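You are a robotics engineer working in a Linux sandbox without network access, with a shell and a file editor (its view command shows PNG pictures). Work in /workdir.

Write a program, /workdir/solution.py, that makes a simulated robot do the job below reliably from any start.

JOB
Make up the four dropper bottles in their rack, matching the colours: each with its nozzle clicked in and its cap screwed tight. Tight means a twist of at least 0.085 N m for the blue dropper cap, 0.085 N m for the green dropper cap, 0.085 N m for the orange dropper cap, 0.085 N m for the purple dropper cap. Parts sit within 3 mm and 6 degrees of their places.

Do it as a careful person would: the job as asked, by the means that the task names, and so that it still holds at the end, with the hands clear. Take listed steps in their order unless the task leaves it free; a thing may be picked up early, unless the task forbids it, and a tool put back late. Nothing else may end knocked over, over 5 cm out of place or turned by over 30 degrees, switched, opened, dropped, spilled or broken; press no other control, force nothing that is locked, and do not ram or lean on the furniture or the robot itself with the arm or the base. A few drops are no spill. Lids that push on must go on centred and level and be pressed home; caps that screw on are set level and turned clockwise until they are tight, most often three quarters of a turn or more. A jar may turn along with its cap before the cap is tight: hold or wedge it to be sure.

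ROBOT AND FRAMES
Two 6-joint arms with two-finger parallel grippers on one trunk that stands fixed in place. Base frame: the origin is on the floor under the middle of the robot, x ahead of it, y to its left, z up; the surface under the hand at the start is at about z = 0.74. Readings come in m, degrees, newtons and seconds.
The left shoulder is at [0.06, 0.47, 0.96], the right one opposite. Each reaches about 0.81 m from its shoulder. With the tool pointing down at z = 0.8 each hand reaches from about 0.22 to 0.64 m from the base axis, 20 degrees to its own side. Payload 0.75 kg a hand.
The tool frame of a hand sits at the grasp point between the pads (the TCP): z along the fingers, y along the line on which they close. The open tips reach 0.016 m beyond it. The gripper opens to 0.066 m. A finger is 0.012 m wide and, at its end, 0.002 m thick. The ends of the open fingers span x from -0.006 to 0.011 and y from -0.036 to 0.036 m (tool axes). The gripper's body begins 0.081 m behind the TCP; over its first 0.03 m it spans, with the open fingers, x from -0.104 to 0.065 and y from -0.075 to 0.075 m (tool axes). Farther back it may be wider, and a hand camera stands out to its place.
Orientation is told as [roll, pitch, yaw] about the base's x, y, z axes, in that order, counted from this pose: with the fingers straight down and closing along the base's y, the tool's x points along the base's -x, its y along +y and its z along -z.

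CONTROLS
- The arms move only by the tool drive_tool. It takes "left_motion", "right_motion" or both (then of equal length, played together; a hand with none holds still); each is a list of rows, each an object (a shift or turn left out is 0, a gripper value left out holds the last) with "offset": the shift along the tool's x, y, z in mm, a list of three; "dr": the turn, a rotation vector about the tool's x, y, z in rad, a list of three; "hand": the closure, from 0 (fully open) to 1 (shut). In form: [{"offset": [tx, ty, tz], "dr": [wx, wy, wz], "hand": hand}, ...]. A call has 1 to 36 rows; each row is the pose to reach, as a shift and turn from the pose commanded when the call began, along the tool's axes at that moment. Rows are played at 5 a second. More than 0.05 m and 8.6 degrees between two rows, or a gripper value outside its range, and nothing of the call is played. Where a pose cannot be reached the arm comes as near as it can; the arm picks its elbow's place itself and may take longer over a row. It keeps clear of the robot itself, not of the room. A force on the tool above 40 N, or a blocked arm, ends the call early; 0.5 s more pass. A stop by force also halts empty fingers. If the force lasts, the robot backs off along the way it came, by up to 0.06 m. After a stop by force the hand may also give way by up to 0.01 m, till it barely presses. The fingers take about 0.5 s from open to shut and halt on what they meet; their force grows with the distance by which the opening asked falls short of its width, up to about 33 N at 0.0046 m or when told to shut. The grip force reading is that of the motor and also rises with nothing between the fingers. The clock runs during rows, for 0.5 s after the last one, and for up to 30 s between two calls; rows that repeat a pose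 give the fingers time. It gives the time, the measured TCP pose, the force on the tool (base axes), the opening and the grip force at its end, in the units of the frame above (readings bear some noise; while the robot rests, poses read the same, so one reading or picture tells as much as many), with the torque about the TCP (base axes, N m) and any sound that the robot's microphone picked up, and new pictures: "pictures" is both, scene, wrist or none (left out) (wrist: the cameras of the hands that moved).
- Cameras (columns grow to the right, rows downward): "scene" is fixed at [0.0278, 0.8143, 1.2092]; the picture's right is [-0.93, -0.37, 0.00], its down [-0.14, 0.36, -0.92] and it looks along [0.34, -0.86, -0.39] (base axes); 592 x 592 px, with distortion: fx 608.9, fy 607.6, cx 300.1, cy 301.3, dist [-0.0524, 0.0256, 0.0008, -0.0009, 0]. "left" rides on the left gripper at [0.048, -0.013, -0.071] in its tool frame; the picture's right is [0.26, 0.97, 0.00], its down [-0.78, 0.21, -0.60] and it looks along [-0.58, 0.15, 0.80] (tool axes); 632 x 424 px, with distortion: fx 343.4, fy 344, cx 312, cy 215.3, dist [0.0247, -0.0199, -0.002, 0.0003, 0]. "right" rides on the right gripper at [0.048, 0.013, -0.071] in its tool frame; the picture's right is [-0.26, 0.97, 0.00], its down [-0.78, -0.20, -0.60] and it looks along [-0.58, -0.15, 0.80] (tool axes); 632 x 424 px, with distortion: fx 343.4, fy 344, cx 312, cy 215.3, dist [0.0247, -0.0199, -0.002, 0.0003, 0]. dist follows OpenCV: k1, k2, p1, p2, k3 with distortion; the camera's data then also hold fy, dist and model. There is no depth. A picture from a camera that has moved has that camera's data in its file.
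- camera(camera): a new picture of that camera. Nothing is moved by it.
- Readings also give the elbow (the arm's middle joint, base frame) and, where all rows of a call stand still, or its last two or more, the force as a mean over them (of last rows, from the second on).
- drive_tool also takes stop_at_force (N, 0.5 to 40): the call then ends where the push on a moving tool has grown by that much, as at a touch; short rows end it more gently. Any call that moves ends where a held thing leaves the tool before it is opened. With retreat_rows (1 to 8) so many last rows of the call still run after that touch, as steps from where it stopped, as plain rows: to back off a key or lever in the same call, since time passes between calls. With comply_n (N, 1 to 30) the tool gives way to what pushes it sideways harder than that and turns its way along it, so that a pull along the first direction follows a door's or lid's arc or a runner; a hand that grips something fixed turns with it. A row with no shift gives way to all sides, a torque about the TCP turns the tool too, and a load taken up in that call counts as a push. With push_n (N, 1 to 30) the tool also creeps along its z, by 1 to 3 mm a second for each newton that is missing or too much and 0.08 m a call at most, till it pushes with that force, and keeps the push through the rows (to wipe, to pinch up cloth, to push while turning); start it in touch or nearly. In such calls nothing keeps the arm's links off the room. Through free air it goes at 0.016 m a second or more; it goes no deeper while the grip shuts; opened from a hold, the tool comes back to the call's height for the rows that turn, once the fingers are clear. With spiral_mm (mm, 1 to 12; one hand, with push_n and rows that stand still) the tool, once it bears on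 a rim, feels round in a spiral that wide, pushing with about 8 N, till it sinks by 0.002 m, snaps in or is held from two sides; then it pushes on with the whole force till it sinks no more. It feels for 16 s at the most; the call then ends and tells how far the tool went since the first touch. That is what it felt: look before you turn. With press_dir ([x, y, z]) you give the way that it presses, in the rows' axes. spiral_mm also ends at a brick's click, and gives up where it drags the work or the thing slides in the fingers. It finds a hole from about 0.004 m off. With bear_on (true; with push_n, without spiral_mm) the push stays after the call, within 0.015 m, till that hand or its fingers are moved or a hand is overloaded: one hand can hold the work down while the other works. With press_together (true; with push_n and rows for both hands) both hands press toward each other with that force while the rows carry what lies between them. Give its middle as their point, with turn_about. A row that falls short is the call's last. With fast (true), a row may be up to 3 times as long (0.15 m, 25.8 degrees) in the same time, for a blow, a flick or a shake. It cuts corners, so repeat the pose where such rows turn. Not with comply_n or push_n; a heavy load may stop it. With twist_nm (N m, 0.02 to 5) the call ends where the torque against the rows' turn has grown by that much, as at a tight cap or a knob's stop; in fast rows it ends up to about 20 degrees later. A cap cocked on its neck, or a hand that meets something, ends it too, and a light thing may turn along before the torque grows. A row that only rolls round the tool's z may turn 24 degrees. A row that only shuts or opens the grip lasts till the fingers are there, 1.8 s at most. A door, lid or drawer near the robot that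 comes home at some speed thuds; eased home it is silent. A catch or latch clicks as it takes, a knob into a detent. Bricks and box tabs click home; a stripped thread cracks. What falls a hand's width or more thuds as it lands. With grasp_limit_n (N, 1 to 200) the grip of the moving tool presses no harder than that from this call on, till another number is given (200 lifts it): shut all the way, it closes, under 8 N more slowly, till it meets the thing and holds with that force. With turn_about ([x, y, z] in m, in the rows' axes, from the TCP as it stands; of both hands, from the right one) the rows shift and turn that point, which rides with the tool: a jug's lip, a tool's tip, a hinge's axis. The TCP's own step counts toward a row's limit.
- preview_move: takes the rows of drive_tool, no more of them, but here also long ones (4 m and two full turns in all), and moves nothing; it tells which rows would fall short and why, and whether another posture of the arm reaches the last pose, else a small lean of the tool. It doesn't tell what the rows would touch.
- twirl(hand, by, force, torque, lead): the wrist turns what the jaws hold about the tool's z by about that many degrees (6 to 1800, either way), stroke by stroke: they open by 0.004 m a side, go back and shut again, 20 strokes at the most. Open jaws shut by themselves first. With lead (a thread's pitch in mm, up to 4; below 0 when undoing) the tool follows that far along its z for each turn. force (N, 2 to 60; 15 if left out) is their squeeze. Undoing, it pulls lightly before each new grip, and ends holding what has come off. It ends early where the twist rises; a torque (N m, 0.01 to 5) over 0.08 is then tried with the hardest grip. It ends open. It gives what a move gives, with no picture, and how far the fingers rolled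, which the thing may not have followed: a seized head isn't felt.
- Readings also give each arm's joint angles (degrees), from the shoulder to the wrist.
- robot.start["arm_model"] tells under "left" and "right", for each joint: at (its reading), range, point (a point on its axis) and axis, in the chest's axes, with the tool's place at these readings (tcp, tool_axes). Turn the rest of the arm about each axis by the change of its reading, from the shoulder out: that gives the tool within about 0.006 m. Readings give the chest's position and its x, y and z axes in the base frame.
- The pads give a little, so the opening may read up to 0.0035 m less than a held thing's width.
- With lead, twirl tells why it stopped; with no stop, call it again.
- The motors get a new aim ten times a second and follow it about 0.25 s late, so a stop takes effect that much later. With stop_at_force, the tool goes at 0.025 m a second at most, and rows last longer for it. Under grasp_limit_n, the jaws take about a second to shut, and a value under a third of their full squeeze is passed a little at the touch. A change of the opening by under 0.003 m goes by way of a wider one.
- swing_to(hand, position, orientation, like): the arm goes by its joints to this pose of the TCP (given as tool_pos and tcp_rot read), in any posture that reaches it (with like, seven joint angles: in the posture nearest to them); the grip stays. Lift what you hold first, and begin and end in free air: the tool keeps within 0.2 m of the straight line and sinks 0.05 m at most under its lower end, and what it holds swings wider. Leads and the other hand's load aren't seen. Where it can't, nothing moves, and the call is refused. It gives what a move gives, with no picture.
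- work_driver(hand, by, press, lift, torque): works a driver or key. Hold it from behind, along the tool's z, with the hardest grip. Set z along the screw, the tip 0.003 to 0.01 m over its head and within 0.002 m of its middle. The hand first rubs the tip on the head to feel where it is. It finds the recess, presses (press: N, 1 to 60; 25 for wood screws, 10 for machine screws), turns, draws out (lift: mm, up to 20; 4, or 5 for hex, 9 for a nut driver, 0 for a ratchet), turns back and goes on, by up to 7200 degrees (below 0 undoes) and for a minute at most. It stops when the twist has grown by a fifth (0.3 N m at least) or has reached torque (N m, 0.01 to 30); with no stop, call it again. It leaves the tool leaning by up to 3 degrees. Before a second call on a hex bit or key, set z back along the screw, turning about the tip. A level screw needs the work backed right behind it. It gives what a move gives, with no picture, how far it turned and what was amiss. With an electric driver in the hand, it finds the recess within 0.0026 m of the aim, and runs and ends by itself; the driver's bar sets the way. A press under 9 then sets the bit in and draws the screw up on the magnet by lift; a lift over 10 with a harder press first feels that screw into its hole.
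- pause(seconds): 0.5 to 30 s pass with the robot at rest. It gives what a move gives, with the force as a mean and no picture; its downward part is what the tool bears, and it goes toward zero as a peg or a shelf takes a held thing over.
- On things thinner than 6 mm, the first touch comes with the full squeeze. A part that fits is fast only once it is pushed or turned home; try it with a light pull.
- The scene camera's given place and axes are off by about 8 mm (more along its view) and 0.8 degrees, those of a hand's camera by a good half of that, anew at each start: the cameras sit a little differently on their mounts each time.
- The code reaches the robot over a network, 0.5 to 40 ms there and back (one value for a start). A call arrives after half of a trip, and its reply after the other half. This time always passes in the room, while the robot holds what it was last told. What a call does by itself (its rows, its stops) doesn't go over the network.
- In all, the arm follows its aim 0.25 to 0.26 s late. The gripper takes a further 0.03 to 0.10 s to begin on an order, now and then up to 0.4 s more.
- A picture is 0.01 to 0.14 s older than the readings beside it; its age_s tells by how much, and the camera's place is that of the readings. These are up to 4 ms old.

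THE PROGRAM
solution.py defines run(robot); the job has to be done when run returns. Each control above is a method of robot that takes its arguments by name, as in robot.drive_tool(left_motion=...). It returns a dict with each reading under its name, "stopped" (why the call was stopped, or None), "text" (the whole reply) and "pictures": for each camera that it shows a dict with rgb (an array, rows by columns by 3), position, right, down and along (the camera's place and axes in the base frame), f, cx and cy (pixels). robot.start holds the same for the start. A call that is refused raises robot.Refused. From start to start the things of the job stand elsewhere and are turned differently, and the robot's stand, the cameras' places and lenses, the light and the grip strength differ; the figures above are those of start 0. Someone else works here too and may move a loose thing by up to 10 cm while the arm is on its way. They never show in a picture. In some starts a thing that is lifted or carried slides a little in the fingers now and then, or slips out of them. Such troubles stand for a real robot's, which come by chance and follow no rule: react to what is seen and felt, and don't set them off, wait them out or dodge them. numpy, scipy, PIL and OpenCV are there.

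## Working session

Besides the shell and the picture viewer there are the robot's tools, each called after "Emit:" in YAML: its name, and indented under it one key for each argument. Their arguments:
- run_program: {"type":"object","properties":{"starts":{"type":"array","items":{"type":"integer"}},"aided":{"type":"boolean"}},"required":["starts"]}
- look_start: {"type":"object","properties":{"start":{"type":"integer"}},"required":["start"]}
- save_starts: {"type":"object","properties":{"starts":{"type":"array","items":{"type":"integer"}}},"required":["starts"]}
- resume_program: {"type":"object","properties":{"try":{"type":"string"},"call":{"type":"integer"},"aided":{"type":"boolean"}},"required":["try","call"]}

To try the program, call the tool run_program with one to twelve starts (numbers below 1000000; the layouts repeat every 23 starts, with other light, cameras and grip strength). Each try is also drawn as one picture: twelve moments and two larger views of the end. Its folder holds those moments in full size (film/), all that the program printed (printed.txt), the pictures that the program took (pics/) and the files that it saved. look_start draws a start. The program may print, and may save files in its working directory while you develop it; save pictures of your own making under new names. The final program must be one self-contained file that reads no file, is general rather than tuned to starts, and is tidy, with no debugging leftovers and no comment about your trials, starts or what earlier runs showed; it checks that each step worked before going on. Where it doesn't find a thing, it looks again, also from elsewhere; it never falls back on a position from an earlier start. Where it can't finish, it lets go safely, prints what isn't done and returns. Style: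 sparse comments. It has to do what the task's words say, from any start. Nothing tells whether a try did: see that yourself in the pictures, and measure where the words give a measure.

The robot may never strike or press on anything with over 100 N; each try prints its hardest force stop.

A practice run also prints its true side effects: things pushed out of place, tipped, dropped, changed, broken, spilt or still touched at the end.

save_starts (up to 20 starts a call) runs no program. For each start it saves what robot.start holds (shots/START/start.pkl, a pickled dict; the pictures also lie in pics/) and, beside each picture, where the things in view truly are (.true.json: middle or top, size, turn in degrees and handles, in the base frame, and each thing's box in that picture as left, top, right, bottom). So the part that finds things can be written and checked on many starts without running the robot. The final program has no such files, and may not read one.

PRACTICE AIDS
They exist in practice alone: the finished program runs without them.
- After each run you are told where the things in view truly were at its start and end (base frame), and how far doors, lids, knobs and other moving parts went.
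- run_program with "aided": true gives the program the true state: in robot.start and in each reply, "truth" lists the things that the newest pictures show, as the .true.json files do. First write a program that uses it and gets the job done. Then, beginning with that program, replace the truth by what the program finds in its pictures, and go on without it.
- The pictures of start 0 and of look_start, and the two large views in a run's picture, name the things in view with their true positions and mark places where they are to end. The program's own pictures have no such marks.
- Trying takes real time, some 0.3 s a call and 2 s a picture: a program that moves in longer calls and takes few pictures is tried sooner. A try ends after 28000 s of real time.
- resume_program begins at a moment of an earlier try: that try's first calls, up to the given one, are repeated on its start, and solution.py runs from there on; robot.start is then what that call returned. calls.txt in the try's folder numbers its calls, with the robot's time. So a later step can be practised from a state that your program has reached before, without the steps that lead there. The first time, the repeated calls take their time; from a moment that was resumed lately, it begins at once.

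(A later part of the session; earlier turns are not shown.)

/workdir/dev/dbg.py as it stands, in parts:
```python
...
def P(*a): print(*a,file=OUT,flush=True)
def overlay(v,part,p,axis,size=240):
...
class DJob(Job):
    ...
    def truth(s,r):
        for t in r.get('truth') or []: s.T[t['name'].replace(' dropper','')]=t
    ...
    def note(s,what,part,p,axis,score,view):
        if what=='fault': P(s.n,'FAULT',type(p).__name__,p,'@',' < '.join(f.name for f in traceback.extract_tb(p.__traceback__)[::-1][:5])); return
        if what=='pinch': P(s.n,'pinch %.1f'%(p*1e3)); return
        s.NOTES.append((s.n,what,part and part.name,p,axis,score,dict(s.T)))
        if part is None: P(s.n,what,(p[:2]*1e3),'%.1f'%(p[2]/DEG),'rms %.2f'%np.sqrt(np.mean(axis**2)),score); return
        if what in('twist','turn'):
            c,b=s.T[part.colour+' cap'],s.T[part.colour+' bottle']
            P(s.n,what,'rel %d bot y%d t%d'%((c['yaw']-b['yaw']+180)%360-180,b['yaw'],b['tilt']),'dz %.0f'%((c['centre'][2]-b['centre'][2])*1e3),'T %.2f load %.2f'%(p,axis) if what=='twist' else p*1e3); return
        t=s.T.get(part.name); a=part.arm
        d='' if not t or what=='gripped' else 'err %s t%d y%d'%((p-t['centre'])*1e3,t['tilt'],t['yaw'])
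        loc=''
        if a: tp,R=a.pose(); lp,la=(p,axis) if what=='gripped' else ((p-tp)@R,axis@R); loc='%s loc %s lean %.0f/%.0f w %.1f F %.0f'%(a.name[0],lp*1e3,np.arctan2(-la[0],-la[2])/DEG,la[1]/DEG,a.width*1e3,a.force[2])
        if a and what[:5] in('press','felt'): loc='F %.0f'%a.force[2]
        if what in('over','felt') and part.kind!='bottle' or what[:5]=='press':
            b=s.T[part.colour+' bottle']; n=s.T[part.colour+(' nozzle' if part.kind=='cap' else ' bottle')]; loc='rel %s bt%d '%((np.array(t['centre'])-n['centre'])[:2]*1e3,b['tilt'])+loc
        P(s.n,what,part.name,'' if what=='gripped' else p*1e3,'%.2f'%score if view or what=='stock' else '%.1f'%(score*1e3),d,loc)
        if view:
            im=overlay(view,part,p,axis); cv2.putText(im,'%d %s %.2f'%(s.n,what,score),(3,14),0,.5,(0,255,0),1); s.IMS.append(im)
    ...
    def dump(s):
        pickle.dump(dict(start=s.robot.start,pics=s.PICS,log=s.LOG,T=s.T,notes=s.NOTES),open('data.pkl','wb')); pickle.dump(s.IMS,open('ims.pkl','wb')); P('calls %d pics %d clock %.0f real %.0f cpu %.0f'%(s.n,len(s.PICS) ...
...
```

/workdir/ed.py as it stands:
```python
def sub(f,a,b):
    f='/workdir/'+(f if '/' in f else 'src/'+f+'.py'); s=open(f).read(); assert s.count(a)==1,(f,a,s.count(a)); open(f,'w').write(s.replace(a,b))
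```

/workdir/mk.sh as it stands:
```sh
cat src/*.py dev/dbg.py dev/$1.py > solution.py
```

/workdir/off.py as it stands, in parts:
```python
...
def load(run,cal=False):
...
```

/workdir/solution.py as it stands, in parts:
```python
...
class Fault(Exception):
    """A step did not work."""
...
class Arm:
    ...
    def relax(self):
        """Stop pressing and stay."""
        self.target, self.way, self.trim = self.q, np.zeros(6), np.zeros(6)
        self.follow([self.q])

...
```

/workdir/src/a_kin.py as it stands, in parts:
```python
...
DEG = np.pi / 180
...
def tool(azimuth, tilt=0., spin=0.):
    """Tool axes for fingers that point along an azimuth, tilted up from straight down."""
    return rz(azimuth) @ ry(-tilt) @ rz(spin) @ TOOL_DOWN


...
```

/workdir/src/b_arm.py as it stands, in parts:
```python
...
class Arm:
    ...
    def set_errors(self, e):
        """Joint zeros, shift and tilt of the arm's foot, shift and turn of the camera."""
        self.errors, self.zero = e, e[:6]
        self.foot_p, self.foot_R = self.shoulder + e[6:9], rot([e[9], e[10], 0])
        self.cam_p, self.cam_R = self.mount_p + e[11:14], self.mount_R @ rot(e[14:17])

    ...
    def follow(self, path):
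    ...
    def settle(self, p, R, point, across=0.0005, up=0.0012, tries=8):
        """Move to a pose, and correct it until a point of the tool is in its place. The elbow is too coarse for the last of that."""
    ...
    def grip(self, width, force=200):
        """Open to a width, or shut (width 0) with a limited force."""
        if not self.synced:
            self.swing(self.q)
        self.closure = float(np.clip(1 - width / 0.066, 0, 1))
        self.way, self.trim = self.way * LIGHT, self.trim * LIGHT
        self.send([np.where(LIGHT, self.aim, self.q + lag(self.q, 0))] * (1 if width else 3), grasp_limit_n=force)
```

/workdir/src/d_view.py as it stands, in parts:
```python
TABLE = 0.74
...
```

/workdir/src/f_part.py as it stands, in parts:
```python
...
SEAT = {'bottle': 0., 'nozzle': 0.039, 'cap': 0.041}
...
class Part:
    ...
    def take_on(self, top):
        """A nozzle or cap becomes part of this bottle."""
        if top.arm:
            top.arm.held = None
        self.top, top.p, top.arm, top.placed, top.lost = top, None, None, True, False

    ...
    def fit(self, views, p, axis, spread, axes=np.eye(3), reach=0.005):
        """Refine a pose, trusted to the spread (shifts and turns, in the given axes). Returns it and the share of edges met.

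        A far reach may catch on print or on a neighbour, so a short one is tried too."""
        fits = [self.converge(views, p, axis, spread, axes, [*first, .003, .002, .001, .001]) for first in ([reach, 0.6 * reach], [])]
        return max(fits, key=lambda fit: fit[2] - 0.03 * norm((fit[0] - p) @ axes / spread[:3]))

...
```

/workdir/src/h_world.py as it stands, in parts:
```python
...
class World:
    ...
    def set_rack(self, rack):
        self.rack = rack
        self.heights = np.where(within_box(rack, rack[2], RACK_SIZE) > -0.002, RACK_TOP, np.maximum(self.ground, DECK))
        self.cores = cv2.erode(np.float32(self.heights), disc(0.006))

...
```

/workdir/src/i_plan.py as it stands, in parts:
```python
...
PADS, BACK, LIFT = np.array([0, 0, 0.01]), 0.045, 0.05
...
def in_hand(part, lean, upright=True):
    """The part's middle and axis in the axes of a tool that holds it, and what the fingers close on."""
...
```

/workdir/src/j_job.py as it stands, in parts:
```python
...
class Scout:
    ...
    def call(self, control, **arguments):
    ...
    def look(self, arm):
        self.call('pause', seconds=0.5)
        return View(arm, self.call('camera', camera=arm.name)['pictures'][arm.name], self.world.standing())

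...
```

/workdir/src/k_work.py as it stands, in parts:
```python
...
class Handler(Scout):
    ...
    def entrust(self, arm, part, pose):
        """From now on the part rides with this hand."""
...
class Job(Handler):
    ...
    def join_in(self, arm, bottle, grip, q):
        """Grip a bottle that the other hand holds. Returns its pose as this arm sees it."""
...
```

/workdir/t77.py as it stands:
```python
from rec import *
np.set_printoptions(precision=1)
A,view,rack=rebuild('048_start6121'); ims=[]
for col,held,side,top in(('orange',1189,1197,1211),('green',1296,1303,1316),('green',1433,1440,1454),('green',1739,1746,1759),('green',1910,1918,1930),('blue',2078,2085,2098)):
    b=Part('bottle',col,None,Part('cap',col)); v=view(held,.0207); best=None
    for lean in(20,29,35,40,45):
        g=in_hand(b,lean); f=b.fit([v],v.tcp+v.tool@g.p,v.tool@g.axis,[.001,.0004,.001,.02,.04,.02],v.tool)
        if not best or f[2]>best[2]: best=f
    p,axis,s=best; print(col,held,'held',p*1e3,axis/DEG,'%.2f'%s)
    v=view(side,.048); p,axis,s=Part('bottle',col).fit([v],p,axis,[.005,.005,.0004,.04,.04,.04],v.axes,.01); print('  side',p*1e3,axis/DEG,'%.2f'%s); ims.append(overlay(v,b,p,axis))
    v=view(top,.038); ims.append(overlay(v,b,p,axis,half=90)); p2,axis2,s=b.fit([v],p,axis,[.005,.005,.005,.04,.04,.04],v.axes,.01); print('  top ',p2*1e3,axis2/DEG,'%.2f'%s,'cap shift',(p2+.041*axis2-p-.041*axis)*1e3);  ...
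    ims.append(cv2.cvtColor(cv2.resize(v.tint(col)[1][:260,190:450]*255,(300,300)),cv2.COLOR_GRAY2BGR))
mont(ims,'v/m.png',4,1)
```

```bash
cd /workdir && R=$(ls -d runs/051*) && cat $R/out.txt
```

```text
1 gripped green bottle  0.0  r loc [0.4 0.  4.7] lean 90/-0 w 28.7 F -0
=== off (2, 0, 0)
5 join green bottle [339.1 101.5 850.3] 0.52 err [-2.9 -2.5  1.3] t1 y-66 r loc [-1.5  1.2  5.3] lean 91/-1 w 28.7 F -0
13 rel 131 bot y-65 t2 T -0.04 load 0.05 w 20.9 28.7 cap-pad [3.8 2.1 4.2] cap [342. 103. 891.] dq [-0.1 -1.  -0.4 -0.1 -0.2  0.4] dt 1.1
14 rel 123 bot y-65 t2 T -0.01 load 0.04 w 20.9 28.7 cap-pad [3.7 2.8 5.1] cap [342. 104. 892.] dq [-0.1 -1.  -0.4 -0.1 -0.3  0.4] dt 1.1
15 rel 116 bot y-66 t2 T -0.07 load 0.06 w 20.9 28.7 cap-pad [3.6 1.8 5.1] cap [342. 103. 892.] dq [-0.1 -1.  -0.4 -0.1 -0.2  0.4] dt 0.9
16 rel 108 bot y-66 t1 T -0.10 load 0.08 w 20.9 28.7 cap-pad [3.3 1.7 5.1] cap [342. 103. 892.] dq [-0.1 -1.  -0.3 -0.1 -0.3  0.4] dt 0.9
17 rel 100 bot y-66 t1 T -0.04 load 0.04 w 20.9 28.7 cap-pad [3.2 1.5 5.1] cap [342. 103. 892.] dq [-0.1 -1.  -0.3 -0.2 -0.3  0.3] dt 0.9
18 rel 92 bot y-66 t1 T -0.08 load 0.06 w 20.9 28.7 cap-pad [3.1 1.1 5.1] cap [342. 103. 892.] dq [-0.2 -1.  -0.4 -0.1 -0.3  0.3] dt 0.9
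19 rel 84 bot y-66 t1 T -0.04 load 0.05 w 20.9 28.7 cap-pad [2.9 1.  5.1] cap [342. 103. 892.] dq [-0.2 -0.9 -0.5 -0.1 -0.2  0.4] dt 1.1
20 rel 76 bot y-66 t1 T -0.04 load 0.05 w 20.9 28.7 cap-pad [3.4 0.9 4.3] cap [343. 103. 891.] dq [-0.3 -0.9 -0.5 -0.1 -0.   0.4] dt 1.0
21 rel 68 bot y-66 t1 T -0.10 load 0.06 w 20.9 28.7 cap-pad [2.3 0.9 4.4] cap [342. 103. 891.] dq [-0.3 -0.9 -0.6 -0.1 -0.   0.1] dt 0.9
22 rel 60 bot y-66 t1 T -0.07 load 0.09 w 20.9 28.7 cap-pad [2.5 1.3 4.4] cap [343. 103. 891.] dq [-0.3 -1.  -0.5 -0.2  0.1  0.7] dt 0.9
23 rel 52 bot y-66 t1 T -0.13 load 0.10 w 20.9 28.7 cap-pad [2.5 1.3 4.5] cap [343. 103. 891.] dq [-0.3 -1.  -0.5 -0.1  0.1  0.5] dt 0.9
24 rel 45 bot y-66 t1 T -0.17 load 0.16 w 20.9 28.7 cap-pad [2.3 1.4 4.5] cap [343. 103. 891.] dq [-0.4 -1.  -0.5 -0.1  0.2  1. ] dt 1.1
29 rel 43 bot y-66 t2 T -0.13 load 0.16 w 20.7 28.7 cap-pad [4.9 2.7 5.4] cap [342. 104. 892.] dq [-0.1 -1.  -0.4 -0.1 -0.1  1.2] dt 1.1
30 rel 37 bot y-66 t2 T -0.22 load 0.21 w 20.7 28.7 cap-pad [4.5 2.5 5.4] cap [342. 104. 892.] dq [-0.2 -1.1 -0.3  0.  -0.1  1.3] dt 1.1
31 rel 35 bot y-66 t1 T -0.23 load 0.20 w 20.7 28.7 cap-pad [5.1 1.3 5.3] cap [343. 103. 892.] dq [-0.3 -1.  -0.4 -0.1 -0.   1.2] dt 0.9
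tight True
=== off (0, 0, 0)
37 join green bottle [340.7 101.6 851.1] 0.50 err [-2.3 -2.4  0.1] t1 y-66 r loc [-0.6  1.   5.4] lean 90/-1 w 28.7 F -0
44 rel 35 bot y-66 t2 T -0.14 load 0.14 w 20.9 28.7 cap-pad [2.4 2.9 5.3] cap [343. 103. 892.] dq [ 0.2 -1.  -0.4  0.1 -0.1  1. ] dt 1.4
45 rel 35 bot y-66 t2 T -0.26 load 0.22 w 20.9 28.7 cap-pad [3.3 2.7 5.2] cap [344. 103. 892.] dq [ 0.1 -1.  -0.5  0.2 -0.   1.2] dt 1.1
46 rel 35 bot y-66 t2 T -0.22 load 0.22 w 20.9 28.7 cap-pad [4.2 1.6 5.2] cap [345. 102. 892.] dq [ 0.1 -1.  -0.5  0.1 -0.1  1.4] dt 0.9
47 rel 35 bot y-67 t1 T -0.19 load 0.15 w 20.8 28.7 cap-pad [5.2 1.  5.2] cap [347. 102. 892.] dq [ 0.1 -1.  -0.4 -0.1 -0.1  0.8] dt 0.9
tight True
=== off (-2, 0, 0)
53 join green bottle [340.9 101.6 851.2] 0.49 err [-3.1 -2.4  0.2] t1 y-66 r loc [-0.2  1.1  5.3] lean 90/-1 w 28.7 F 0
58 rel 35 bot y-66 t2 T -0.13 load 0.15 w 20.6 28.7 cap-pad [0.3 3.7 5.5] cap [344. 103. 892.] dq [-0.1 -1.1 -0.4 -0.2 -0.2  1.1] dt 1.4
59 rel 35 bot y-66 t2 T -0.16 load 0.19 w 20.8 28.7 cap-pad [0.1 3.7 5.3] cap [344. 103. 892.] dq [-0.1 -1.1 -0.4 -0.  -0.2  1.5] dt 0.9
60 rel 35 bot y-66 t2 T -0.29 load 0.27 w 20.9 28.7 cap-pad [0.1 3.9 5.2] cap [344. 103. 892.] dq [-0.1 -1.1 -0.3 -0.1 -0.2  1.7] dt 1.1
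61 rel 35 bot y-66 t2 T -0.15 load 0.14 w 20.9 28.7 cap-pad [-0.   4.5  5.2] cap [344. 103. 892.] dq [-0.1 -1.1 -0.3  0.  -0.1  0.8] dt 0.9
tight True
=== off (0, 2, 0)
67 join green bottle [341.8 101.4 851.1] 0.54 err [-2.2 -2.6 -0.9] t2 y-66 r loc [-0.1  1.2  5.5] lean 90/-1 w 28.7 F -0
72 rel 35 bot y-66 t1 T -0.19 load 0.17 w 20.9 28.7 cap-pad [1.3 2.8 6.2] cap [344. 104. 892.] dq [-0.1 -1.1 -0.4 -0.  -0.   1. ] dt 1.1
73 rel 36 bot y-67 t1 T -0.18 load 0.18 w 20.9 28.7 cap-pad [0.9 3.4 6.2] cap [344. 104. 892.] dq [-0.1 -1.1 -0.4  0.   0.2  1.2] dt 0.9
74 rel 35 bot y-67 t1 T -0.30 load 0.27 w 20.9 28.7 cap-pad [0.9 3.5 6. ] cap [344. 104. 892.] dq [-0.1 -1.1 -0.4  0.1  0.2  1.6] dt 1.1
75 rel 35 bot y-67 t1 T -0.16 load 0.16 w 20.9 28.7 cap-pad [1.  3.7 5.9] cap [344. 104. 892.] dq [-0.1 -1.1 -0.3  0.1  0.1  1. ] dt 0.9
tight True
=== off (0, -2, 0)
81 join green bottle [341.2 101.8 851.4] 0.52 err [-2.8 -2.2 -0.6] t1 y-67 r loc [-0.3  1.3  5.6] lean 91/-1 w 28.7 F 0
89 rel 35 bot y-66 t2 T -0.14 load 0.14 w 20.6 28.7 cap-pad [1.4 2.7 4.8] cap [343. 103. 892.] dq [-0.  -1.  -0.5  0.1  0.   0.9] dt 0.9
90 rel 35 bot y-67 t2 T -0.27 load 0.26 w 20.6 28.7 cap-pad [-0.   3.4  4.7] cap [342. 104. 892.] dq [-0.1 -1.  -0.5  0.1  0.   1.8] dt 1.0
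91 rel 35 bot y-67 t1 T -0.22 load 0.22 w 20.7 28.7 cap-pad [-1.2  4.5  4.7] cap [341. 105. 892.] dq [-0.1 -1.  -0.5  0.1  0.1  1.5] dt 1.1
92 rel 35 bot y-67 t1 T -0.19 load 0.18 w 21.0 28.6 cap-pad [-0.9  4.8  4.6] cap [341. 105. 892.] dq [-0.  -1.  -0.4  0.1  0.   1.1] dt 0.9
tight True
=== off (0, 0, -3)
98 join green bottle [339.5 102.7 850.2] 0.54 err [-2.5 -2.3 -0.8] t1 y-67 r loc [-0.3  0.9  5.5] lean 91/-1 w 28.6 F -3
104 rel 35 bot y-67 t1 T -0.14 load 0.14 w 21.0 28.5 cap-pad [4.3 2.4 2.9] cap [344. 103. 891.] dq [-0.2 -1.1 -0.3  0.  -0.   1. ] dt 1.1
105 rel 35 bot y-67 t1 T -0.14 load 0.16 w 21.0 28.5 cap-pad [5.3 2.2 2.8] cap [345. 103. 891.] dq [-0.2 -1.1 -0.3 -0.1 -0.   1.3] dt 0.9
106 rel 35 bot y-67 t1 T -0.04 load 0.02 w 20.5 28.7 cap-pad [5.6 1.5 3.1] cap [345. 103. 891.] dq [-0.2 -1.  -0.4 -0.  -0.   0.1] dt 1.6
107 rel 35 bot y-67 t1 T -0.05 load 0.08 w 20.2 28.7 cap-pad [ 7.1 -0.   3.2] cap [347. 102. 891.] dq [-0.3 -1.  -0.5 -0.1  0.   0.7] dt 1.4
108 rel 35 bot y-68 t1 T -0.06 load 0.05 w 19.2 28.7 cap-pad [ 6.7 -1.8  3.5] cap [348. 101. 891.] dq [-0.4 -1.1 -0.5 -0.2  0.1  0.3] dt 1.7
109 rel 36 bot y-68 t2 T -0.04 load 0.02 w 18.2 28.5 cap-pad [ 7.7 -4.   2.2] cap [349. 100. 890.] dq [-0.6 -1.  -0.5 -0.1 -0.2  0. ] dt 1.6
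110 rel 35 bot y-67 t3 T 0.09 load -0.06 w 16.9 28.5 cap-pad [ 7.3 -5.3  2.2] cap [349.  99. 890.] dq [-0.6 -1.  -0.5 -0.3 -0.2 -0.2] dt 1.4
   ! 111 drive_tool stopped in row 3 (left hand): the held thing left the tool; the commanded pose is now the measured one None
FAULT the left arm stopped: stopped in row 3 (left hand): the held thing left the tool; the commanded pose is now the measured one
=== off (3.5, 0, 0)
118 join green bottle [346.8  97.  849.7] 0.56 err [-3.2 -3.   0.7] t13 y-64 r loc [-0.4  1.   4. ] lean 78/-1 w 28.3 F 0
   !! 124 swing_to Refusal('a move was refused: it found no way there; nothing moved')
128 rel 34 bot y-64 t14 T -0.18 load 0.16 w 20.4 28.3 cap-pad [6.1 0.9 5.4] cap [350.  90. 888.] dq [ 0.1 -1.2 -0.4  0.1  0.1  0.9] dt 1.1
129 rel 35 bot y-65 t14 T -0.13 load 0.12 w 19.7 28.3 cap-pad [ 7.4 -0.6  5.3] cap [351.  89. 888.] dq [ 0.2 -1.1 -0.5 -0.1  0.1  0.7] dt 0.9
130 rel 35 bot y-65 t13 T -0.07 load 0.07 w 18.9 28.3 cap-pad [ 9.1 -1.2  5.1] cap [353.  89. 888.] dq [ 0.  -1.  -0.6  0.   0.1  0.5] dt 1.4
131 rel 35 bot y-65 t14 T -0.10 load 0.10 w 17.8 28.3 cap-pad [ 9.7 -3.1  3.7] cap [354.  88. 887.] dq [-0.  -1.  -0.6  0.  -0.1  0.7] dt 1.4
FAULT the green bottle is not in the fingers
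=== off (-3.5, 0, 0)
138 join green bottle [348.3  96.4 848.5] 0.59 err [-2.7 -2.6  0.5] t15 y-64 r loc [-0.1  0.8  4.1] lean 76/-1 w 28.3 F -1
143 rel 35 bot y-65 t11 T -0.31 load 0.32 w 21.3 28.3 cap-pad [-0.7  3.   0.8] cap [352.  90. 885.] dq [-0.1 -1.2 -0.3  0.3 -0.2  2.2] dt 1.1
144 rel 34 bot y-65 t9 T -0.42 load 0.42 w 21.2 28.4 cap-pad [-1.7  4.7  0.3] cap [352.  92. 885.] dq [-0.3 -1.1 -0.2  0.6 -0.1  2.8] dt 1.4
tight True
calls 147 pics 8 clock 1669 real 541 cpu 2
```

```bash
cd /workdir && cat src/c_hand.py | head -70; uptime
cat > dev/r2.py <<'E'
class RJob(DJob):
    def close_on(s,arm,part,grip,pose):
        R=arm.pose()[1]; super().close_on(arm,part,grip,(pose[0]+R@s.off*1e-3,pose[1]))
    def infinger(s,arm,bottle,tag):
        v=s.look(arm); cap=bottle.top; g=in_hand(bottle,0)
        p,axis,sc=cap.fit([v],v.tcp+v.tool@(g.p+SEAT['cap']*g.axis),v.tool@g.axis,[.003,.003,.003,.05,.05,.05],v.tool)
        c=s.T['green cap']; tp,R=arm.pose()
        P(s.n,tag,'w %.1f'%(arm.width*1e3),'fit %.2f'%sc,(p-v.tcp)@v.tool*1e3,axis@v.tool/DEG,'true',(np.array(c['centre'])-tp)@R*1e3,'real %.0f'%(time.time()-s.t0))
        s.IMS.append(overlay(v,cap,p,axis))
def run(robot):
    now=robot.start; S=pickle.load(open('/workdir/r6121.pkl','rb')); robot.start=S['start']
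    J=RJob(robot); J.truth(now)
    try:
        for a,e in zip(J.arms,S['errors']): a.set_errors(e)
        J.world.ground=np.zeros_like(J.world.ground)+TABLE; J.world.set_rack(S['rack'])
        J.call('pause',seconds=.5)
        arm,holder=J.arms
        for a in J.arms: a.target=a.aim=a.q
        arm.closure,holder.closure,holder.handle=1-.038/.066,1.,'bottle'
        bottle=J.world.parts['bottle','green']; bottle.take_on(J.world.parts['cap','green']); bottle.lost=False
        J.entrust(holder,bottle,S['pose'])
        q=arm.q.copy(); J.off=(0,0,0)
        J.hover=lambda arm,_: (arm.follow(np.linspace(arm.q,q,4)[1:]),J.look(arm))[1]
        pose=J.join_in(arm,bottle,in_hand(bottle,0),arm.q)
        p,R=arm.pose(); J.infinger(arm,bottle,'shut 0')
        for x in (2.5,4,5.5,-2,-4,-6,-8):
            arm.grip(.032); arm.settle(p+R[:,0]*x*1e-3,R,PADS,.0005,.001,4)
            if x in(2.5,-2): J.infinger(arm,bottle,'open %s'%x)
            arm.grip(0,10); J.infinger(arm,bottle,'shut %s'%x)
    except Exception: P(traceback.format_exc()[-620:])
    finally: J.dump()
E
sh mk.sh r2
```

```text
def block(x0, x1, half_y, z0, z1, *more):
    return [(-1, 0, 0, -x0), (1, 0, 0, x1), (0, 1, 0, half_y), (0, 0, -1, -z0), (0, 0, 1, z1), *more]


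class Hand:
    """The hand as convex pieces in tool axes, mirrored in y; each plane is (normal, offset)."""

    def __init__(self, width):
        h = width / 2
        finger = block(-.027, .027, h + .036, -.07, .016, (0, -1, 0, -h), (0, 1, .4, h + .0084),
                       (1, 0, .3, .0108), (-1, 0, .3, .0108))
        pieces = [finger, block(-.033, .028, .076, -.1, -.066), block(.028, .064, .027, -.092, -.066),
                  block(-.042, .022, .026, -.137, -.09), block(-.114, -.03, .024, -.136, -.094, (.4, 0, 1, -.1356)),
                  block(-.025, .025, .025, -.23, -.137)]
        self.starts = np.cumsum([0] + [len(p) for p in pieces[:-1]])
        planes = np.array(sum(pieces, []), float)
        self.planes = planes / np.linalg.norm(planes[:, :3], axis=1)[:, None]
        skin = [np.linspace([x, -h, .016], [x, h, .016], 9) for x in (-.005, .005)]  # What the tips sweep as they shut.
        for planes in np.split(self.planes, self.starts[1:]):
            trios = planes[np.array(list(itertools.combinations(range(len(planes)), 3)))]
            trios = trios[abs(np.linalg.det(trios[:, :, :3])) > 1e-6]
            v = np.linalg.solve(trios[:, :, :3], trios[:, :, 3:])[:, :, 0]
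            v = v[(v @ planes[:, :3].T - planes[:, 3]).max(1) < 1e-6]
            v = np.vstack([v, v * [1, -1, 1]])
            on = abs(abs(v * [0, 1, 0]) @ planes[:, :3].T + (v * [1, 0, 1]) @ planes[:, :3].T - planes[:, 3]) < 1e-6
            for i, j in itertools.combinations(range(len(v)), 2):
                across = v[i, 1] * v[j, 1] < 0
                if (on[i] & on[j]).sum() >= 2 and (not across or len(planes) < 9 and abs(v[i] - v[j])[[0, 2]].max() < 1e-6):
                    skin.append(np.linspace(v[i], v[j], int(norm(v[i] - v[j]) / 0.012) + 2))
        self.skin = np.unique(np.vstack(skin).round(4), axis=0)

    def distance(self, p, R, points):
        local = (points - p) @ R
        local[:, 1] = abs(local[:, 1])
        return np.maximum.reduceat(local @ self.planes[:, :3].T - self.planes[:, 3], self.starts, axis=1).min(1)

    def hides(self, eye, points, margin, held=None):
        """Whether a finger or a held part lies between the camera and each point, all in tool axes."""
        rays = points - eye
        length = np.linalg.norm(rays, axis=1)[:, None]
        along = eye + (rays / length)[:, None] * np.minimum(np.arange(0.02, 0.125, 0.003), length)[:, :, None]
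        along[:, :, 1] = abs(along[:, :, 1]) - 0.001 - 0.08 * np.maximum(0, 0.014 - along[:, :, 2])
        planes = self.planes[:self.starts[1]]
        gaps = (along @ planes[:, :3].T - planes[:, 3]).max(2).min(1)
        if held and held.arm:
            balls = held.balls(-eye, np.eye(3))
            gaps = np.minimum(gaps, (np.linalg.norm(np.cross((rays / length)[:, None], balls[:, :3]), axis=2) - balls[:, 3]).min(1))
        return gaps < margin


@functools.lru_cache(None)
def hand_of(millimetres):
    return Hand(millimetres / 1000)


def hand(width):
    return hand_of(int(round(width * 1000)))
 06:42:38 up 16:29,  0 users,  load average: 0.00, 0.00, 0.00
```

Emit:
resume_program:
  try: "048_start6121"
  call: 1386
  aided: true

```text
start 6121: the program ran to its end; ended at 1566 s after 73 calls; force stops 0; side effects: drop bottle green is still touched; drop cap green is still touched; picture: runs/052_start6121/film.png
truly, at the start (base frame, m): dropper rack middle [0.567, 0.083, 0.751], turned -62.0 degrees; blue dropper bottle middle [0.449, 0.2, 0.774], turned 176.0 degrees; green dropper bottle middle [0.356, 0.044, 0.774], turned 169.0 degrees; orange dropper bottle middle [0.653, 0.407, 0.774], turned 121.0 degrees; purple dropper bottle middle [0.429, 0.435, 0.778], turned 151.0 degrees; blue dropper nozzle middle [0.522, -0.331, 0.752], turned -97.0 degrees; blue dropper cap middle [0.394, -0.175, 0.758], turned 158.0 degrees; green dropper nozzle middle [0.461, -0.374, 0.752], turned 129.0 degrees; green dropper cap middle [0.51, -0.388, 0.758], turned -90.0 degrees; orange dropper nozzle middle [0.457, -0.241, 0.756], turned -101.0 degrees; orange dropper cap middle [0.43, 0.086, 0.758], turned -24.0 degrees; purple dropper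 nozzle middle [0.654, -0.209, 0.752], turned 138.0 degrees; purple dropper cap middle [0.606, -0.18, 0.762], turned -94.0 degrees; job tray middle [0.525, -0.223, 0.748], turned -90.0 degrees
truly, at the end (base frame, m): dropper rack middle [0.567, 0.083, 0.751], turned -62.0 degrees; blue dropper bottle middle [0.529, 0.161, 0.78], turned 51.0 degrees; green dropper bottle middle [0.342, 0.105, 0.851], turned -65.0 degrees; orange dropper bottle middle [0.583, 0.059, 0.78], turned -58.0 degrees; purple dropper bottle middle [0.609, 0.008, 0.78], turned -25.0 degrees; blue dropper cap middle [0.529, 0.161, 0.822], turned 123.0 degrees; green dropper cap middle [0.342, 0.103, 0.893], turned 74.0 degrees; orange dropper cap middle [0.583, 0.059, 0.821], turned 98.0 degrees; purple dropper cap middle [0.609, 0.008, 0.82], turned -114.0 degrees; job tray middle [0.489, 0.384, 0.746], turned -99.0 degrees; job tray middle [0.525, -0.223, 0.748], turned -90.0 degrees; leaflet middle [0.773, 0.114, 0.873], turned -93.0 degrees
```

```bash
cd /workdir && R=$(ls -d runs/052*) && cat $R/out.txt; cat ims.py
```

```text
1 gripped green bottle  0.0  r loc [0.4 0.  4.7] lean 90/-0 w 28.7 F -0
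5 join green bottle [339.1 101.5 850.3] 0.52 err [-2.9 -2.5  1.3] t1 y-66 r loc [-1.5  1.2  5.3] lean 91/-1 w 28.7 F -0
12 shut 0 w 20.6 fit 0.22 [-3.6  0.   5.8] [ -1.6   0.2 -57.3] true [-3.1  3.   4.1] real 17
20 open 2.5 w 31.9 fit 0.31 [-5.3  1.1  6.7] [ -3.   -0.1 -57.2] true [-4.7  3.7  3.6] real 26
23 shut 2.5 w 20.9 fit 0.24 [-5.2  1.3  6. ] [  0.4  -5.3 -57.1] true [-4.1  2.5  4.1] real 32
32 shut 4 w 21.2 fit 0.22 [-8.1 -0.1  6.5] [  0.9   2.3 -57.2] true [-6.6  3.3  4. ] real 42
   !! 34 swing_to Refusal('a move was refused: it found no way there; nothing moved')
39 shut 5.5 w 20.0 fit 0.14 [ 3.5 -4.1  7.2] [ -0.4   0.8 -57.3] true [-7.7  2.8  2.4] real 49
47 open -2 w 31.9 fit 0.25 [-0.6  0.3  3. ] [ -1.9  -3.3 -57.2] true [-0.8  2.9  2.3] real 59
50 shut -2 w 20.9 fit 0.22 [-2.4 -0.1  4.1] [ -2.1  -0.1 -57.3] true [-1.6  2.9  2.4] real 65
57 shut -4 w 21.3 fit 0.19 [ 1.3 -0.1  3. ] [ -0.7  -2.  -57.3] true [1.  2.9 2.8] real 80
65 shut -6 w 21.4 fit 0.18 [ 2.2 -0.3  3.1] [ -0.   -1.2 -57.3] true [0.9 3.  2.1] real 97
72 shut -8 w 21.1 fit 0.17 [5.9 0.9 2.6] [  0.8  -7.7 -56.8] true [4.5 3.  2.1] real 115
calls 72 pics 11 clock 0 real 115 cpu 1
import sys,pickle,glob
from mont import mont
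ims=[]
for a in sys.argv[1:]:
    r,*k=a.split(':'); I=pickle.load(open(glob.glob('runs/%s*/ims.pkl'%r)[0],'rb'))
    ims+=I[int(k[0] or 0):int(k[1]) if len(k)>1 and k[1] else None] if k else I
mont(ims,'v/m.png',min(6,len(ims)))
```

```bash
cd /workdir && python ims.py 052
```

```text
(no output)
```

View /workdir/v/m.png

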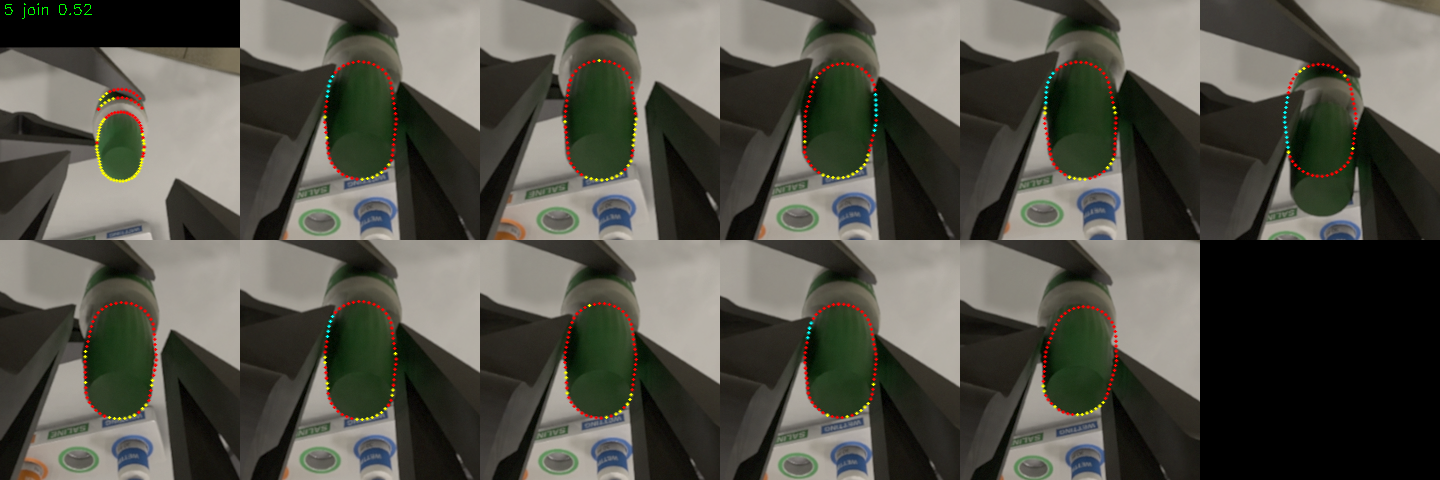

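```bash
cd /workdir && python t77.py; cat src/d_view.py
```

```text
rack [ 0.6  0.1 -1.1] rms 0.18808896304281103
orange 1189 held [381.2 100.5 880.3] [-0.1 -2.2 57.3] 0.78
  side [382.3 100.3 879.3] [-1.9 -1.5 57.2] 0.87
  top  [382.   99.9 881.8] [-0.8 -1.  57.3] 0.84 cap shift [ 0.5 -0.1  2.5]
green 1296 held [339.3 101.2 848.9] [ 1.3 -1.1 57.3] 0.59
  side [339.9 101.  848.6] [ 0.3 -0.4 57.3] 0.82
  top  [336.7 101.5 850.1] [ 1.  -0.3 57.3] 0.39 cap shift [-2.8  0.6  1.5]
green 1433 held [338.5 100.2 849.4] [ 0.7 -1.8 57.3] 0.64
  side [339.4 100.8 848. ] [-0.5 -1.2 57.3] 0.82
  top  [339.  100.8 850.4] [ 0.6 -1.2 57.3] 0.51 cap shift [0.4 0.1 2.3]
green 1739 held [337.9 100.3 848.7] [ 1.  -0.8 57.3] 0.58
  side [337.9 100.1 849.1] [ 0.3 -0.1 57.3] 0.77
  top  [337.8 100.7 849.9] [ 0.8  0.2 57.3] 0.48 cap shift [0.3 0.9 0.8]
green 1910 held [338.6 100.7 848.7] [-0.1 -1.8 57.3] 0.62
  side [338.7 100.7 849. ] [-0.8 -1.3 57.3] 0.83
  top  [339.5 101.7 851.2] [-1.2 -1.5 57.3] 0.42 cap shift [0.6 0.9 2.2]
blue 2078 held [337.6 100.5 849.8] [ 0.8 -1.4 57.3] 0.00
  side [337.6 100.5 849.8] [ 0.8 -1.4 57.3] 0.00
  top  [337.6 100.5 849.8] [ 0.8 -1.4 57.3] 0.00 cap shift [-0. -0. -0.]


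TABLE = 0.74
HUES = {'blue': 221, 'green': 126, 'orange': 23, 'purple': 267}
CELL, CORNER, GRID = 0.002, np.array([0.14, -0.76]), (360, 790)


def cell_of(p):
    """Row and column in maps of the table."""
    index = np.rint((np.asarray(p)[..., :2] - CORNER) / CELL).astype(int)
    return np.clip(index[..., 0], 0, GRID[0] - 1), np.clip(index[..., 1], 0, GRID[1] - 1)


def disc(radius):
    n = 2 * int(round(radius / CELL)) + 1
    return cv2.getStructuringElement(cv2.MORPH_ELLIPSE, (n, n))


def sample(image, uv):
    return map_coordinates(image, [uv[..., 1], uv[..., 0]], output=np.float32, order=1, mode='nearest')


def screened(eye, points, balls):
    """Whether some ball lies between the eye and each point."""
    rays, centres = points - eye, balls[:, :3] - eye
    along = np.clip(centres @ rays.T / (rays * rays).sum(1), 0, 1)
    return (np.linalg.norm(along[..., None] * rays - centres[:, None], axis=2) < balls[:, 3:]).any(0)


class View:
    """A picture from a hand camera, free of distortion and colour cast."""

    def __init__(self, arm, pic, things=()):
        self.arm, self.width, self.held = arm, arm.width, arm.held
        self.things = {part: part.balls() for part in things if not part.lost}
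        R = rot(rotvec(np.c_[pic['right'], pic['down'], pic['along']])) @ arm.mount_R.T
        self.q = arm.joints_at(pic['position'] - R @ arm.mount_p, R, arm.q)
        self.K = np.array([[pic['f'], 0, pic['cx']], [0, pic['fy'], pic['cy']], [0, 0, 1]])
        rgb = cv2.undistort(np.asarray(pic['rgb'], np.float32), self.K, np.asarray(pic['dist'], float))
        some = rgb[::4, ::4].reshape(-1, 3)
        pale = some[(some.max(1) > 90) & (some.max(1) < 245) & (some.min(1) > 0.7 * some.max(1))]
        if len(pale) > 500:
            arm.casts.append(np.median(pale / pale.mean(1)[:, None], axis=0))
        cast = np.median(arm.casts, axis=0) if arm.casts else np.ones(3)
        r, g, b = cv2.split(np.minimum(rgb / cast, 255 / cast.max()).astype(np.float32))
        self.grey, self.red, self.green = (r + g + b) / 3, r - (g + b) / 2, (g - b) * 0.866
        self.tints = {}
        self.place()

    def place(self):
        self.eye, self.axes = self.arm.camera(self.q)
        self.tcp, self.tool = self.arm.pose(self.q)

    def tint(self, colour):
        """How much of a colour each pixel has, and the mask of that colour."""
        if colour not in self.tints:
            c, s = float(np.cos(HUES[colour] * DEG)), float(np.sin(HUES[colour] * DEG))
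            along, across = c * self.red + s * self.green, c * self.green - s * self.red
            purity = cv2.GaussianBlur(along - 0.2 * self.grey, (0, 0), .7) - 1.5 * abs(cv2.GaussianBlur(across, (0, 0), .7))
            self.tints = {colour: (along, (purity > 2.5).astype(np.uint8))}
        return self.tints[colour]

    def project(self, points):
        local = (points - self.eye) @ self.axes
        return local[..., :2] / np.maximum(local[..., 2:], 1e-3) * self.K[[0, 1], [0, 1]] + self.K[:2, 2]

    def rays(self, uv):
        """In camera axes."""
        return np.c_[(uv - self.K[:2, 2]) / self.K[[0, 1], [0, 1]], np.ones(len(uv))]

    def onto(self, rays, z):
        way = rays @ self.axes.T
        return self.eye + way * ((z - self.eye[2]) / np.minimum(way[:, 2], -1e-6))[:, None]

    def sees(self, points, margin=0.002, part=None):
        """Whether points (of a part) are in the picture, and not behind the fingers or what else they hold."""
        uv = self.project(points)
        inside = np.all((uv > 5) & (uv < np.array(self.grey.shape[::-1]) - 6), axis=1)
        held = None if self.held is part else self.held
        return inside & ~hand(self.width).hides(self.arm.cam_p, (points - self.tcp) @ self.tool, margin, held)

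    def unhidden(self):
        """Mask of the pixels that the fingers leave free."""
        v, u = np.mgrid[3:self.grey.shape[0]:8, 3:self.grey.shape[1]:8]
        free = self.sees(self.eye + self.rays(np.c_[u.ravel(), v.ravel()]) @ self.axes.T * 0.3, 0.004).reshape(u.shape)
        return cv2.resize(free.astype(np.uint8), self.grey.shape[::-1], interpolation=cv2.INTER_NEAREST)

    def from_above(self, image, z):
        """The image as a map of the plane at this height."""
        H = self.K @ self.axes.T @ np.c_[[0, CELL, 0], [CELL, 0, 0], np.r_[CORNER, z] - self.eye]
        flat = cv2.warpPerspective(image.astype(np.float32), H, GRID[::-1], flags=cv2.INTER_LINEAR | cv2.WARP_INVERSE_MAP)
        return flat * (H[2, 0] * np.arange(GRID[1]) + H[2, 1] * np.arange(GRID[0])[:, None] + H[2, 2] > 0)

    def edges(self, colour, uv, outward, reach):
        """Offsets along the normals to where a colour (or, for None, darkness) ends; nan where it does not."""
        steps = np.arange(-reach - 2.5, reach + 2.51, 0.5)
        line = uv[:, None] + outward[:, None] * steps[:, None]
        grey, inner, outer = sample(self.grey, line), np.s_[:, 1:-9], np.s_[:, 9:-1]
        fall = grey[:, 2:] - grey[:, :-2]
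        if colour:
            tint, mask = [sample(image, line) for image in self.tint(colour)]
            rich, fall = tint / (grey + 10), np.hypot(0.7 * fall, np.maximum(0, tint[:, :-2] - tint[:, 2:]))
            valid = (np.maximum(mask[:, :-10], mask[inner]) > 0.3) & (rich[outer] < 0.5 * rich[inner])
        else:
            valid = grey[inner] < 0.85 * grey[outer]
        middle = fall[:, 4:-4]
        valid &= (middle >= fall[:, 3:-5]) & (middle >= fall[:, 5:-3])
        best = np.argmax(valid * middle / (1 + (steps[5:-5] / reach) ** 2), axis=1)
        rows = np.arange(len(uv))
        near = np.clip(fall[rows[:, None], best[:, None] + np.arange(9)], 0, None) ** 2
        offset = steps[5:-5][best] + near @ (np.arange(-4, 5) * 0.5) / (near.sum(1) + 1e-9)
        return np.where(valid[rows, best], offset, np.nan)


def normals(view, points, tangents, outward):
    """Image points of a curve and their normals toward the outward side."""
    uv = view.project(points)
    n = (view.project(points + 1e-4 * tangents) - uv) @ [[0, 1], [-1, 0]]
    n *= np.sign((n * (view.project(points + 1e-4 * outward) - uv)).sum(1))[:, None]
    return uv, n / (np.linalg.norm(n, axis=1)[:, None] + 1e-12)
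```

```bash
cd /workdir && mkdir -p old/v8 && cp src/*.py old/v8/ && python - <<'E'
from ed import sub
sub('k_work', '''        start, roll, loads = arm.target, np.eye(6)[5] * 8 * DEG, [0.] * 3
        for _ in range(9):
            for k in range(1, 13):
''', '''        (p, R), roll, loads = arm.pose(), np.eye(6)[5] * 8 * DEG, [0.] * 3
        apart = lambda: bottle.pose()[0] + SEAT['cap'] * bottle.pose()[1] - arm.pose()[0]
        for _ in range(9):
            start, girth, before = arm.target, arm.width, apart()
            for k in range(1, 13):
''')
sub('k_work', '''                    bottle.tight = True
                    return
            arm.relax()
            arm.grip(0.032)
            arm.follow([start])
''', '''                    bottle.tight = True
                    return
                if arm.width < girth - 0.0006:  # The cap has rolled to the edge of the pads: grip farther that way.
                    along = arm.pose()[1][:, 0]
                    self.note('edge', bottle, along @ (apart() - before), along, 0, None)
                    p = p + 0.0025 * along * np.sign(along @ (apart() - before))
                    break
            arm.relax()
            arm.grip(0.032)
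            arm.settle(p, R, PADS, 0.0009, 0.001, 6)
''')
sub('k_work', '''        if score < 0.4:
            raise Fault('the %s is not seen in the other hand' ''' .rstrip(), '''        if score < (0.3 if model is bottle else 0.4):
            raise Fault('the %s is not seen in the other hand' '''.rstrip())
E
sed -i "s/        if what=='pinch':/        if what=='edge': P(s.n,'EDGE %.1f'%(p*1e3),axis); return\n&/" dev/dbg.py
echo "[(0,0,-3),(0,0,-3),(3.5,0,0),(-7,0,0)]" > par.txt; sh mk.sh r1; grep -n "def twist" -A32 solution.py
```

```text
1803:    def twist(self, arm, bottle):
1804-        """Roll the hand clockwise until the cap resists enough. Beyond that the pads slip, which spares the thread."""
1805-        (p, R), roll, loads = arm.pose(), np.eye(6)[5] * 8 * DEG, [0.] * 3
1806-        apart = lambda: bottle.pose()[0] + SEAT['cap'] * bottle.pose()[1] - arm.pose()[0]
1807-        for _ in range(9):
1808-            start, girth, before = arm.target, arm.width, apart()
1809-            for k in range(1, 13):
1810-                arm.follow([start + k * roll])
1811-                self.check_grip(arm, bottle)
1812-                self.check_grip(bottle.arm, bottle)
1813-                loads.append((ROLL_STIFFNESS * (arm.aim - arm.q)[5] - arm.torque @ arm.pose()[1][:, 2]) / 2)
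1814-                self.note('twist', bottle, arm.torque @ arm.pose()[1][:, 2], loads[-1], 0, None)
1815-                if np.median(loads[-4:]) > TIGHT and min(loads[-4:]) > 0.7 * TIGHT or np.mean(loads[-2:]) > PLENTY:
1816-                    bottle.tight = True
1817-                    return
1818-                if arm.width < girth - 0.0006:  # The cap has rolled to the edge of the pads: grip farther that way.
1819-                    along = arm.pose()[1][:, 0]
1820-                    self.note('edge', bottle, along @ (apart() - before), along, 0, None)
1821-                    p = p + 0.0025 * along * np.sign(along @ (apart() - before))
1822-                    break
1823-            arm.relax()
1824-            arm.grip(0.032)
1825-            arm.settle(p, R, PADS, 0.0009, 0.001, 6)
1826-            if np.median(loads[-12:]) > 0.7 * TIGHT:
1827-                bottle.arm.grip(0)
1828-            arm.grip(0, 200 if np.median(loads[-12:]) > 0.7 * TIGHT else SQUEEZE['cap'])
1829-        raise Fault('the %s does not get tight' % bottle.top.name)
1830-
1831-    def fetch(self, part, direct=True):
1832-        """One carry of a part, to its place or to somewhere on the way; or else of a part that hems it in."""
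1833-        if part.lost:
1834-            self.find(part)
1835-        near = [other for other in self.world.standing() if not other.placed and not other.lost and 0 < norm(other.p - part.p) < 0.09]
```

Emit:
resume_program:
  try: "048_start6121"
  call: 1386
  aided: true

```text
start 6121: the program ran to its end; ended at 1622 s after 103 calls; force stops 0; side effects: drop bottle green is still touched; picture: runs/053_start6121/film.png
truly, at the start (base frame, m): dropper rack middle [0.567, 0.083, 0.751], turned -62.0 degrees; blue dropper bottle middle [0.449, 0.2, 0.774], turned 176.0 degrees; green dropper bottle middle [0.356, 0.044, 0.774], turned 169.0 degrees; orange dropper bottle middle [0.653, 0.407, 0.774], turned 121.0 degrees; purple dropper bottle middle [0.429, 0.435, 0.778], turned 151.0 degrees; blue dropper nozzle middle [0.522, -0.331, 0.752], turned -97.0 degrees; blue dropper cap middle [0.394, -0.175, 0.758], turned 158.0 degrees; green dropper nozzle middle [0.461, -0.374, 0.752], turned 129.0 degrees; green dropper cap middle [0.51, -0.388, 0.758], turned -90.0 degrees; orange dropper nozzle middle [0.457, -0.241, 0.756], turned -101.0 degrees; orange dropper cap middle [0.43, 0.086, 0.758], turned -24.0 degrees; purple dropper nozzle middle [0.654, -0.209, 0.752], turned 138.0 degrees; purple dropper cap middle [0.606, -0.18, 0.762], turned -94.0 degrees; job tray middle [0.525, -0.223, 0.748], turned -90.0 degrees
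truly, at the end (base frame, m): dropper rack middle [0.567, 0.083, 0.751], turned -62.0 degrees; blue dropper bottle middle [0.529, 0.161, 0.78], turned 51.0 degrees; green dropper bottle middle [0.342, 0.106, 0.852], turned -66.0 degrees; orange dropper bottle middle [0.583, 0.059, 0.78], turned -58.0 degrees; purple dropper bottle middle [0.609, 0.008, 0.78], turned -25.0 degrees; blue dropper cap middle [0.529, 0.161, 0.822], turned 123.0 degrees; green dropper cap middle [0.342, 0.106, 0.892], turned -31.0 degrees; orange dropper cap middle [0.583, 0.059, 0.821], turned 98.0 degrees; purple dropper cap middle [0.609, 0.008, 0.82], turned -114.0 degrees; job tray middle [0.489, 0.384, 0.746], turned -99.0 degrees; job tray middle [0.525, -0.223, 0.748], turned -90.0 degrees; leaflet middle [0.773, 0.114, 0.873], turned -93.0 degrees
```

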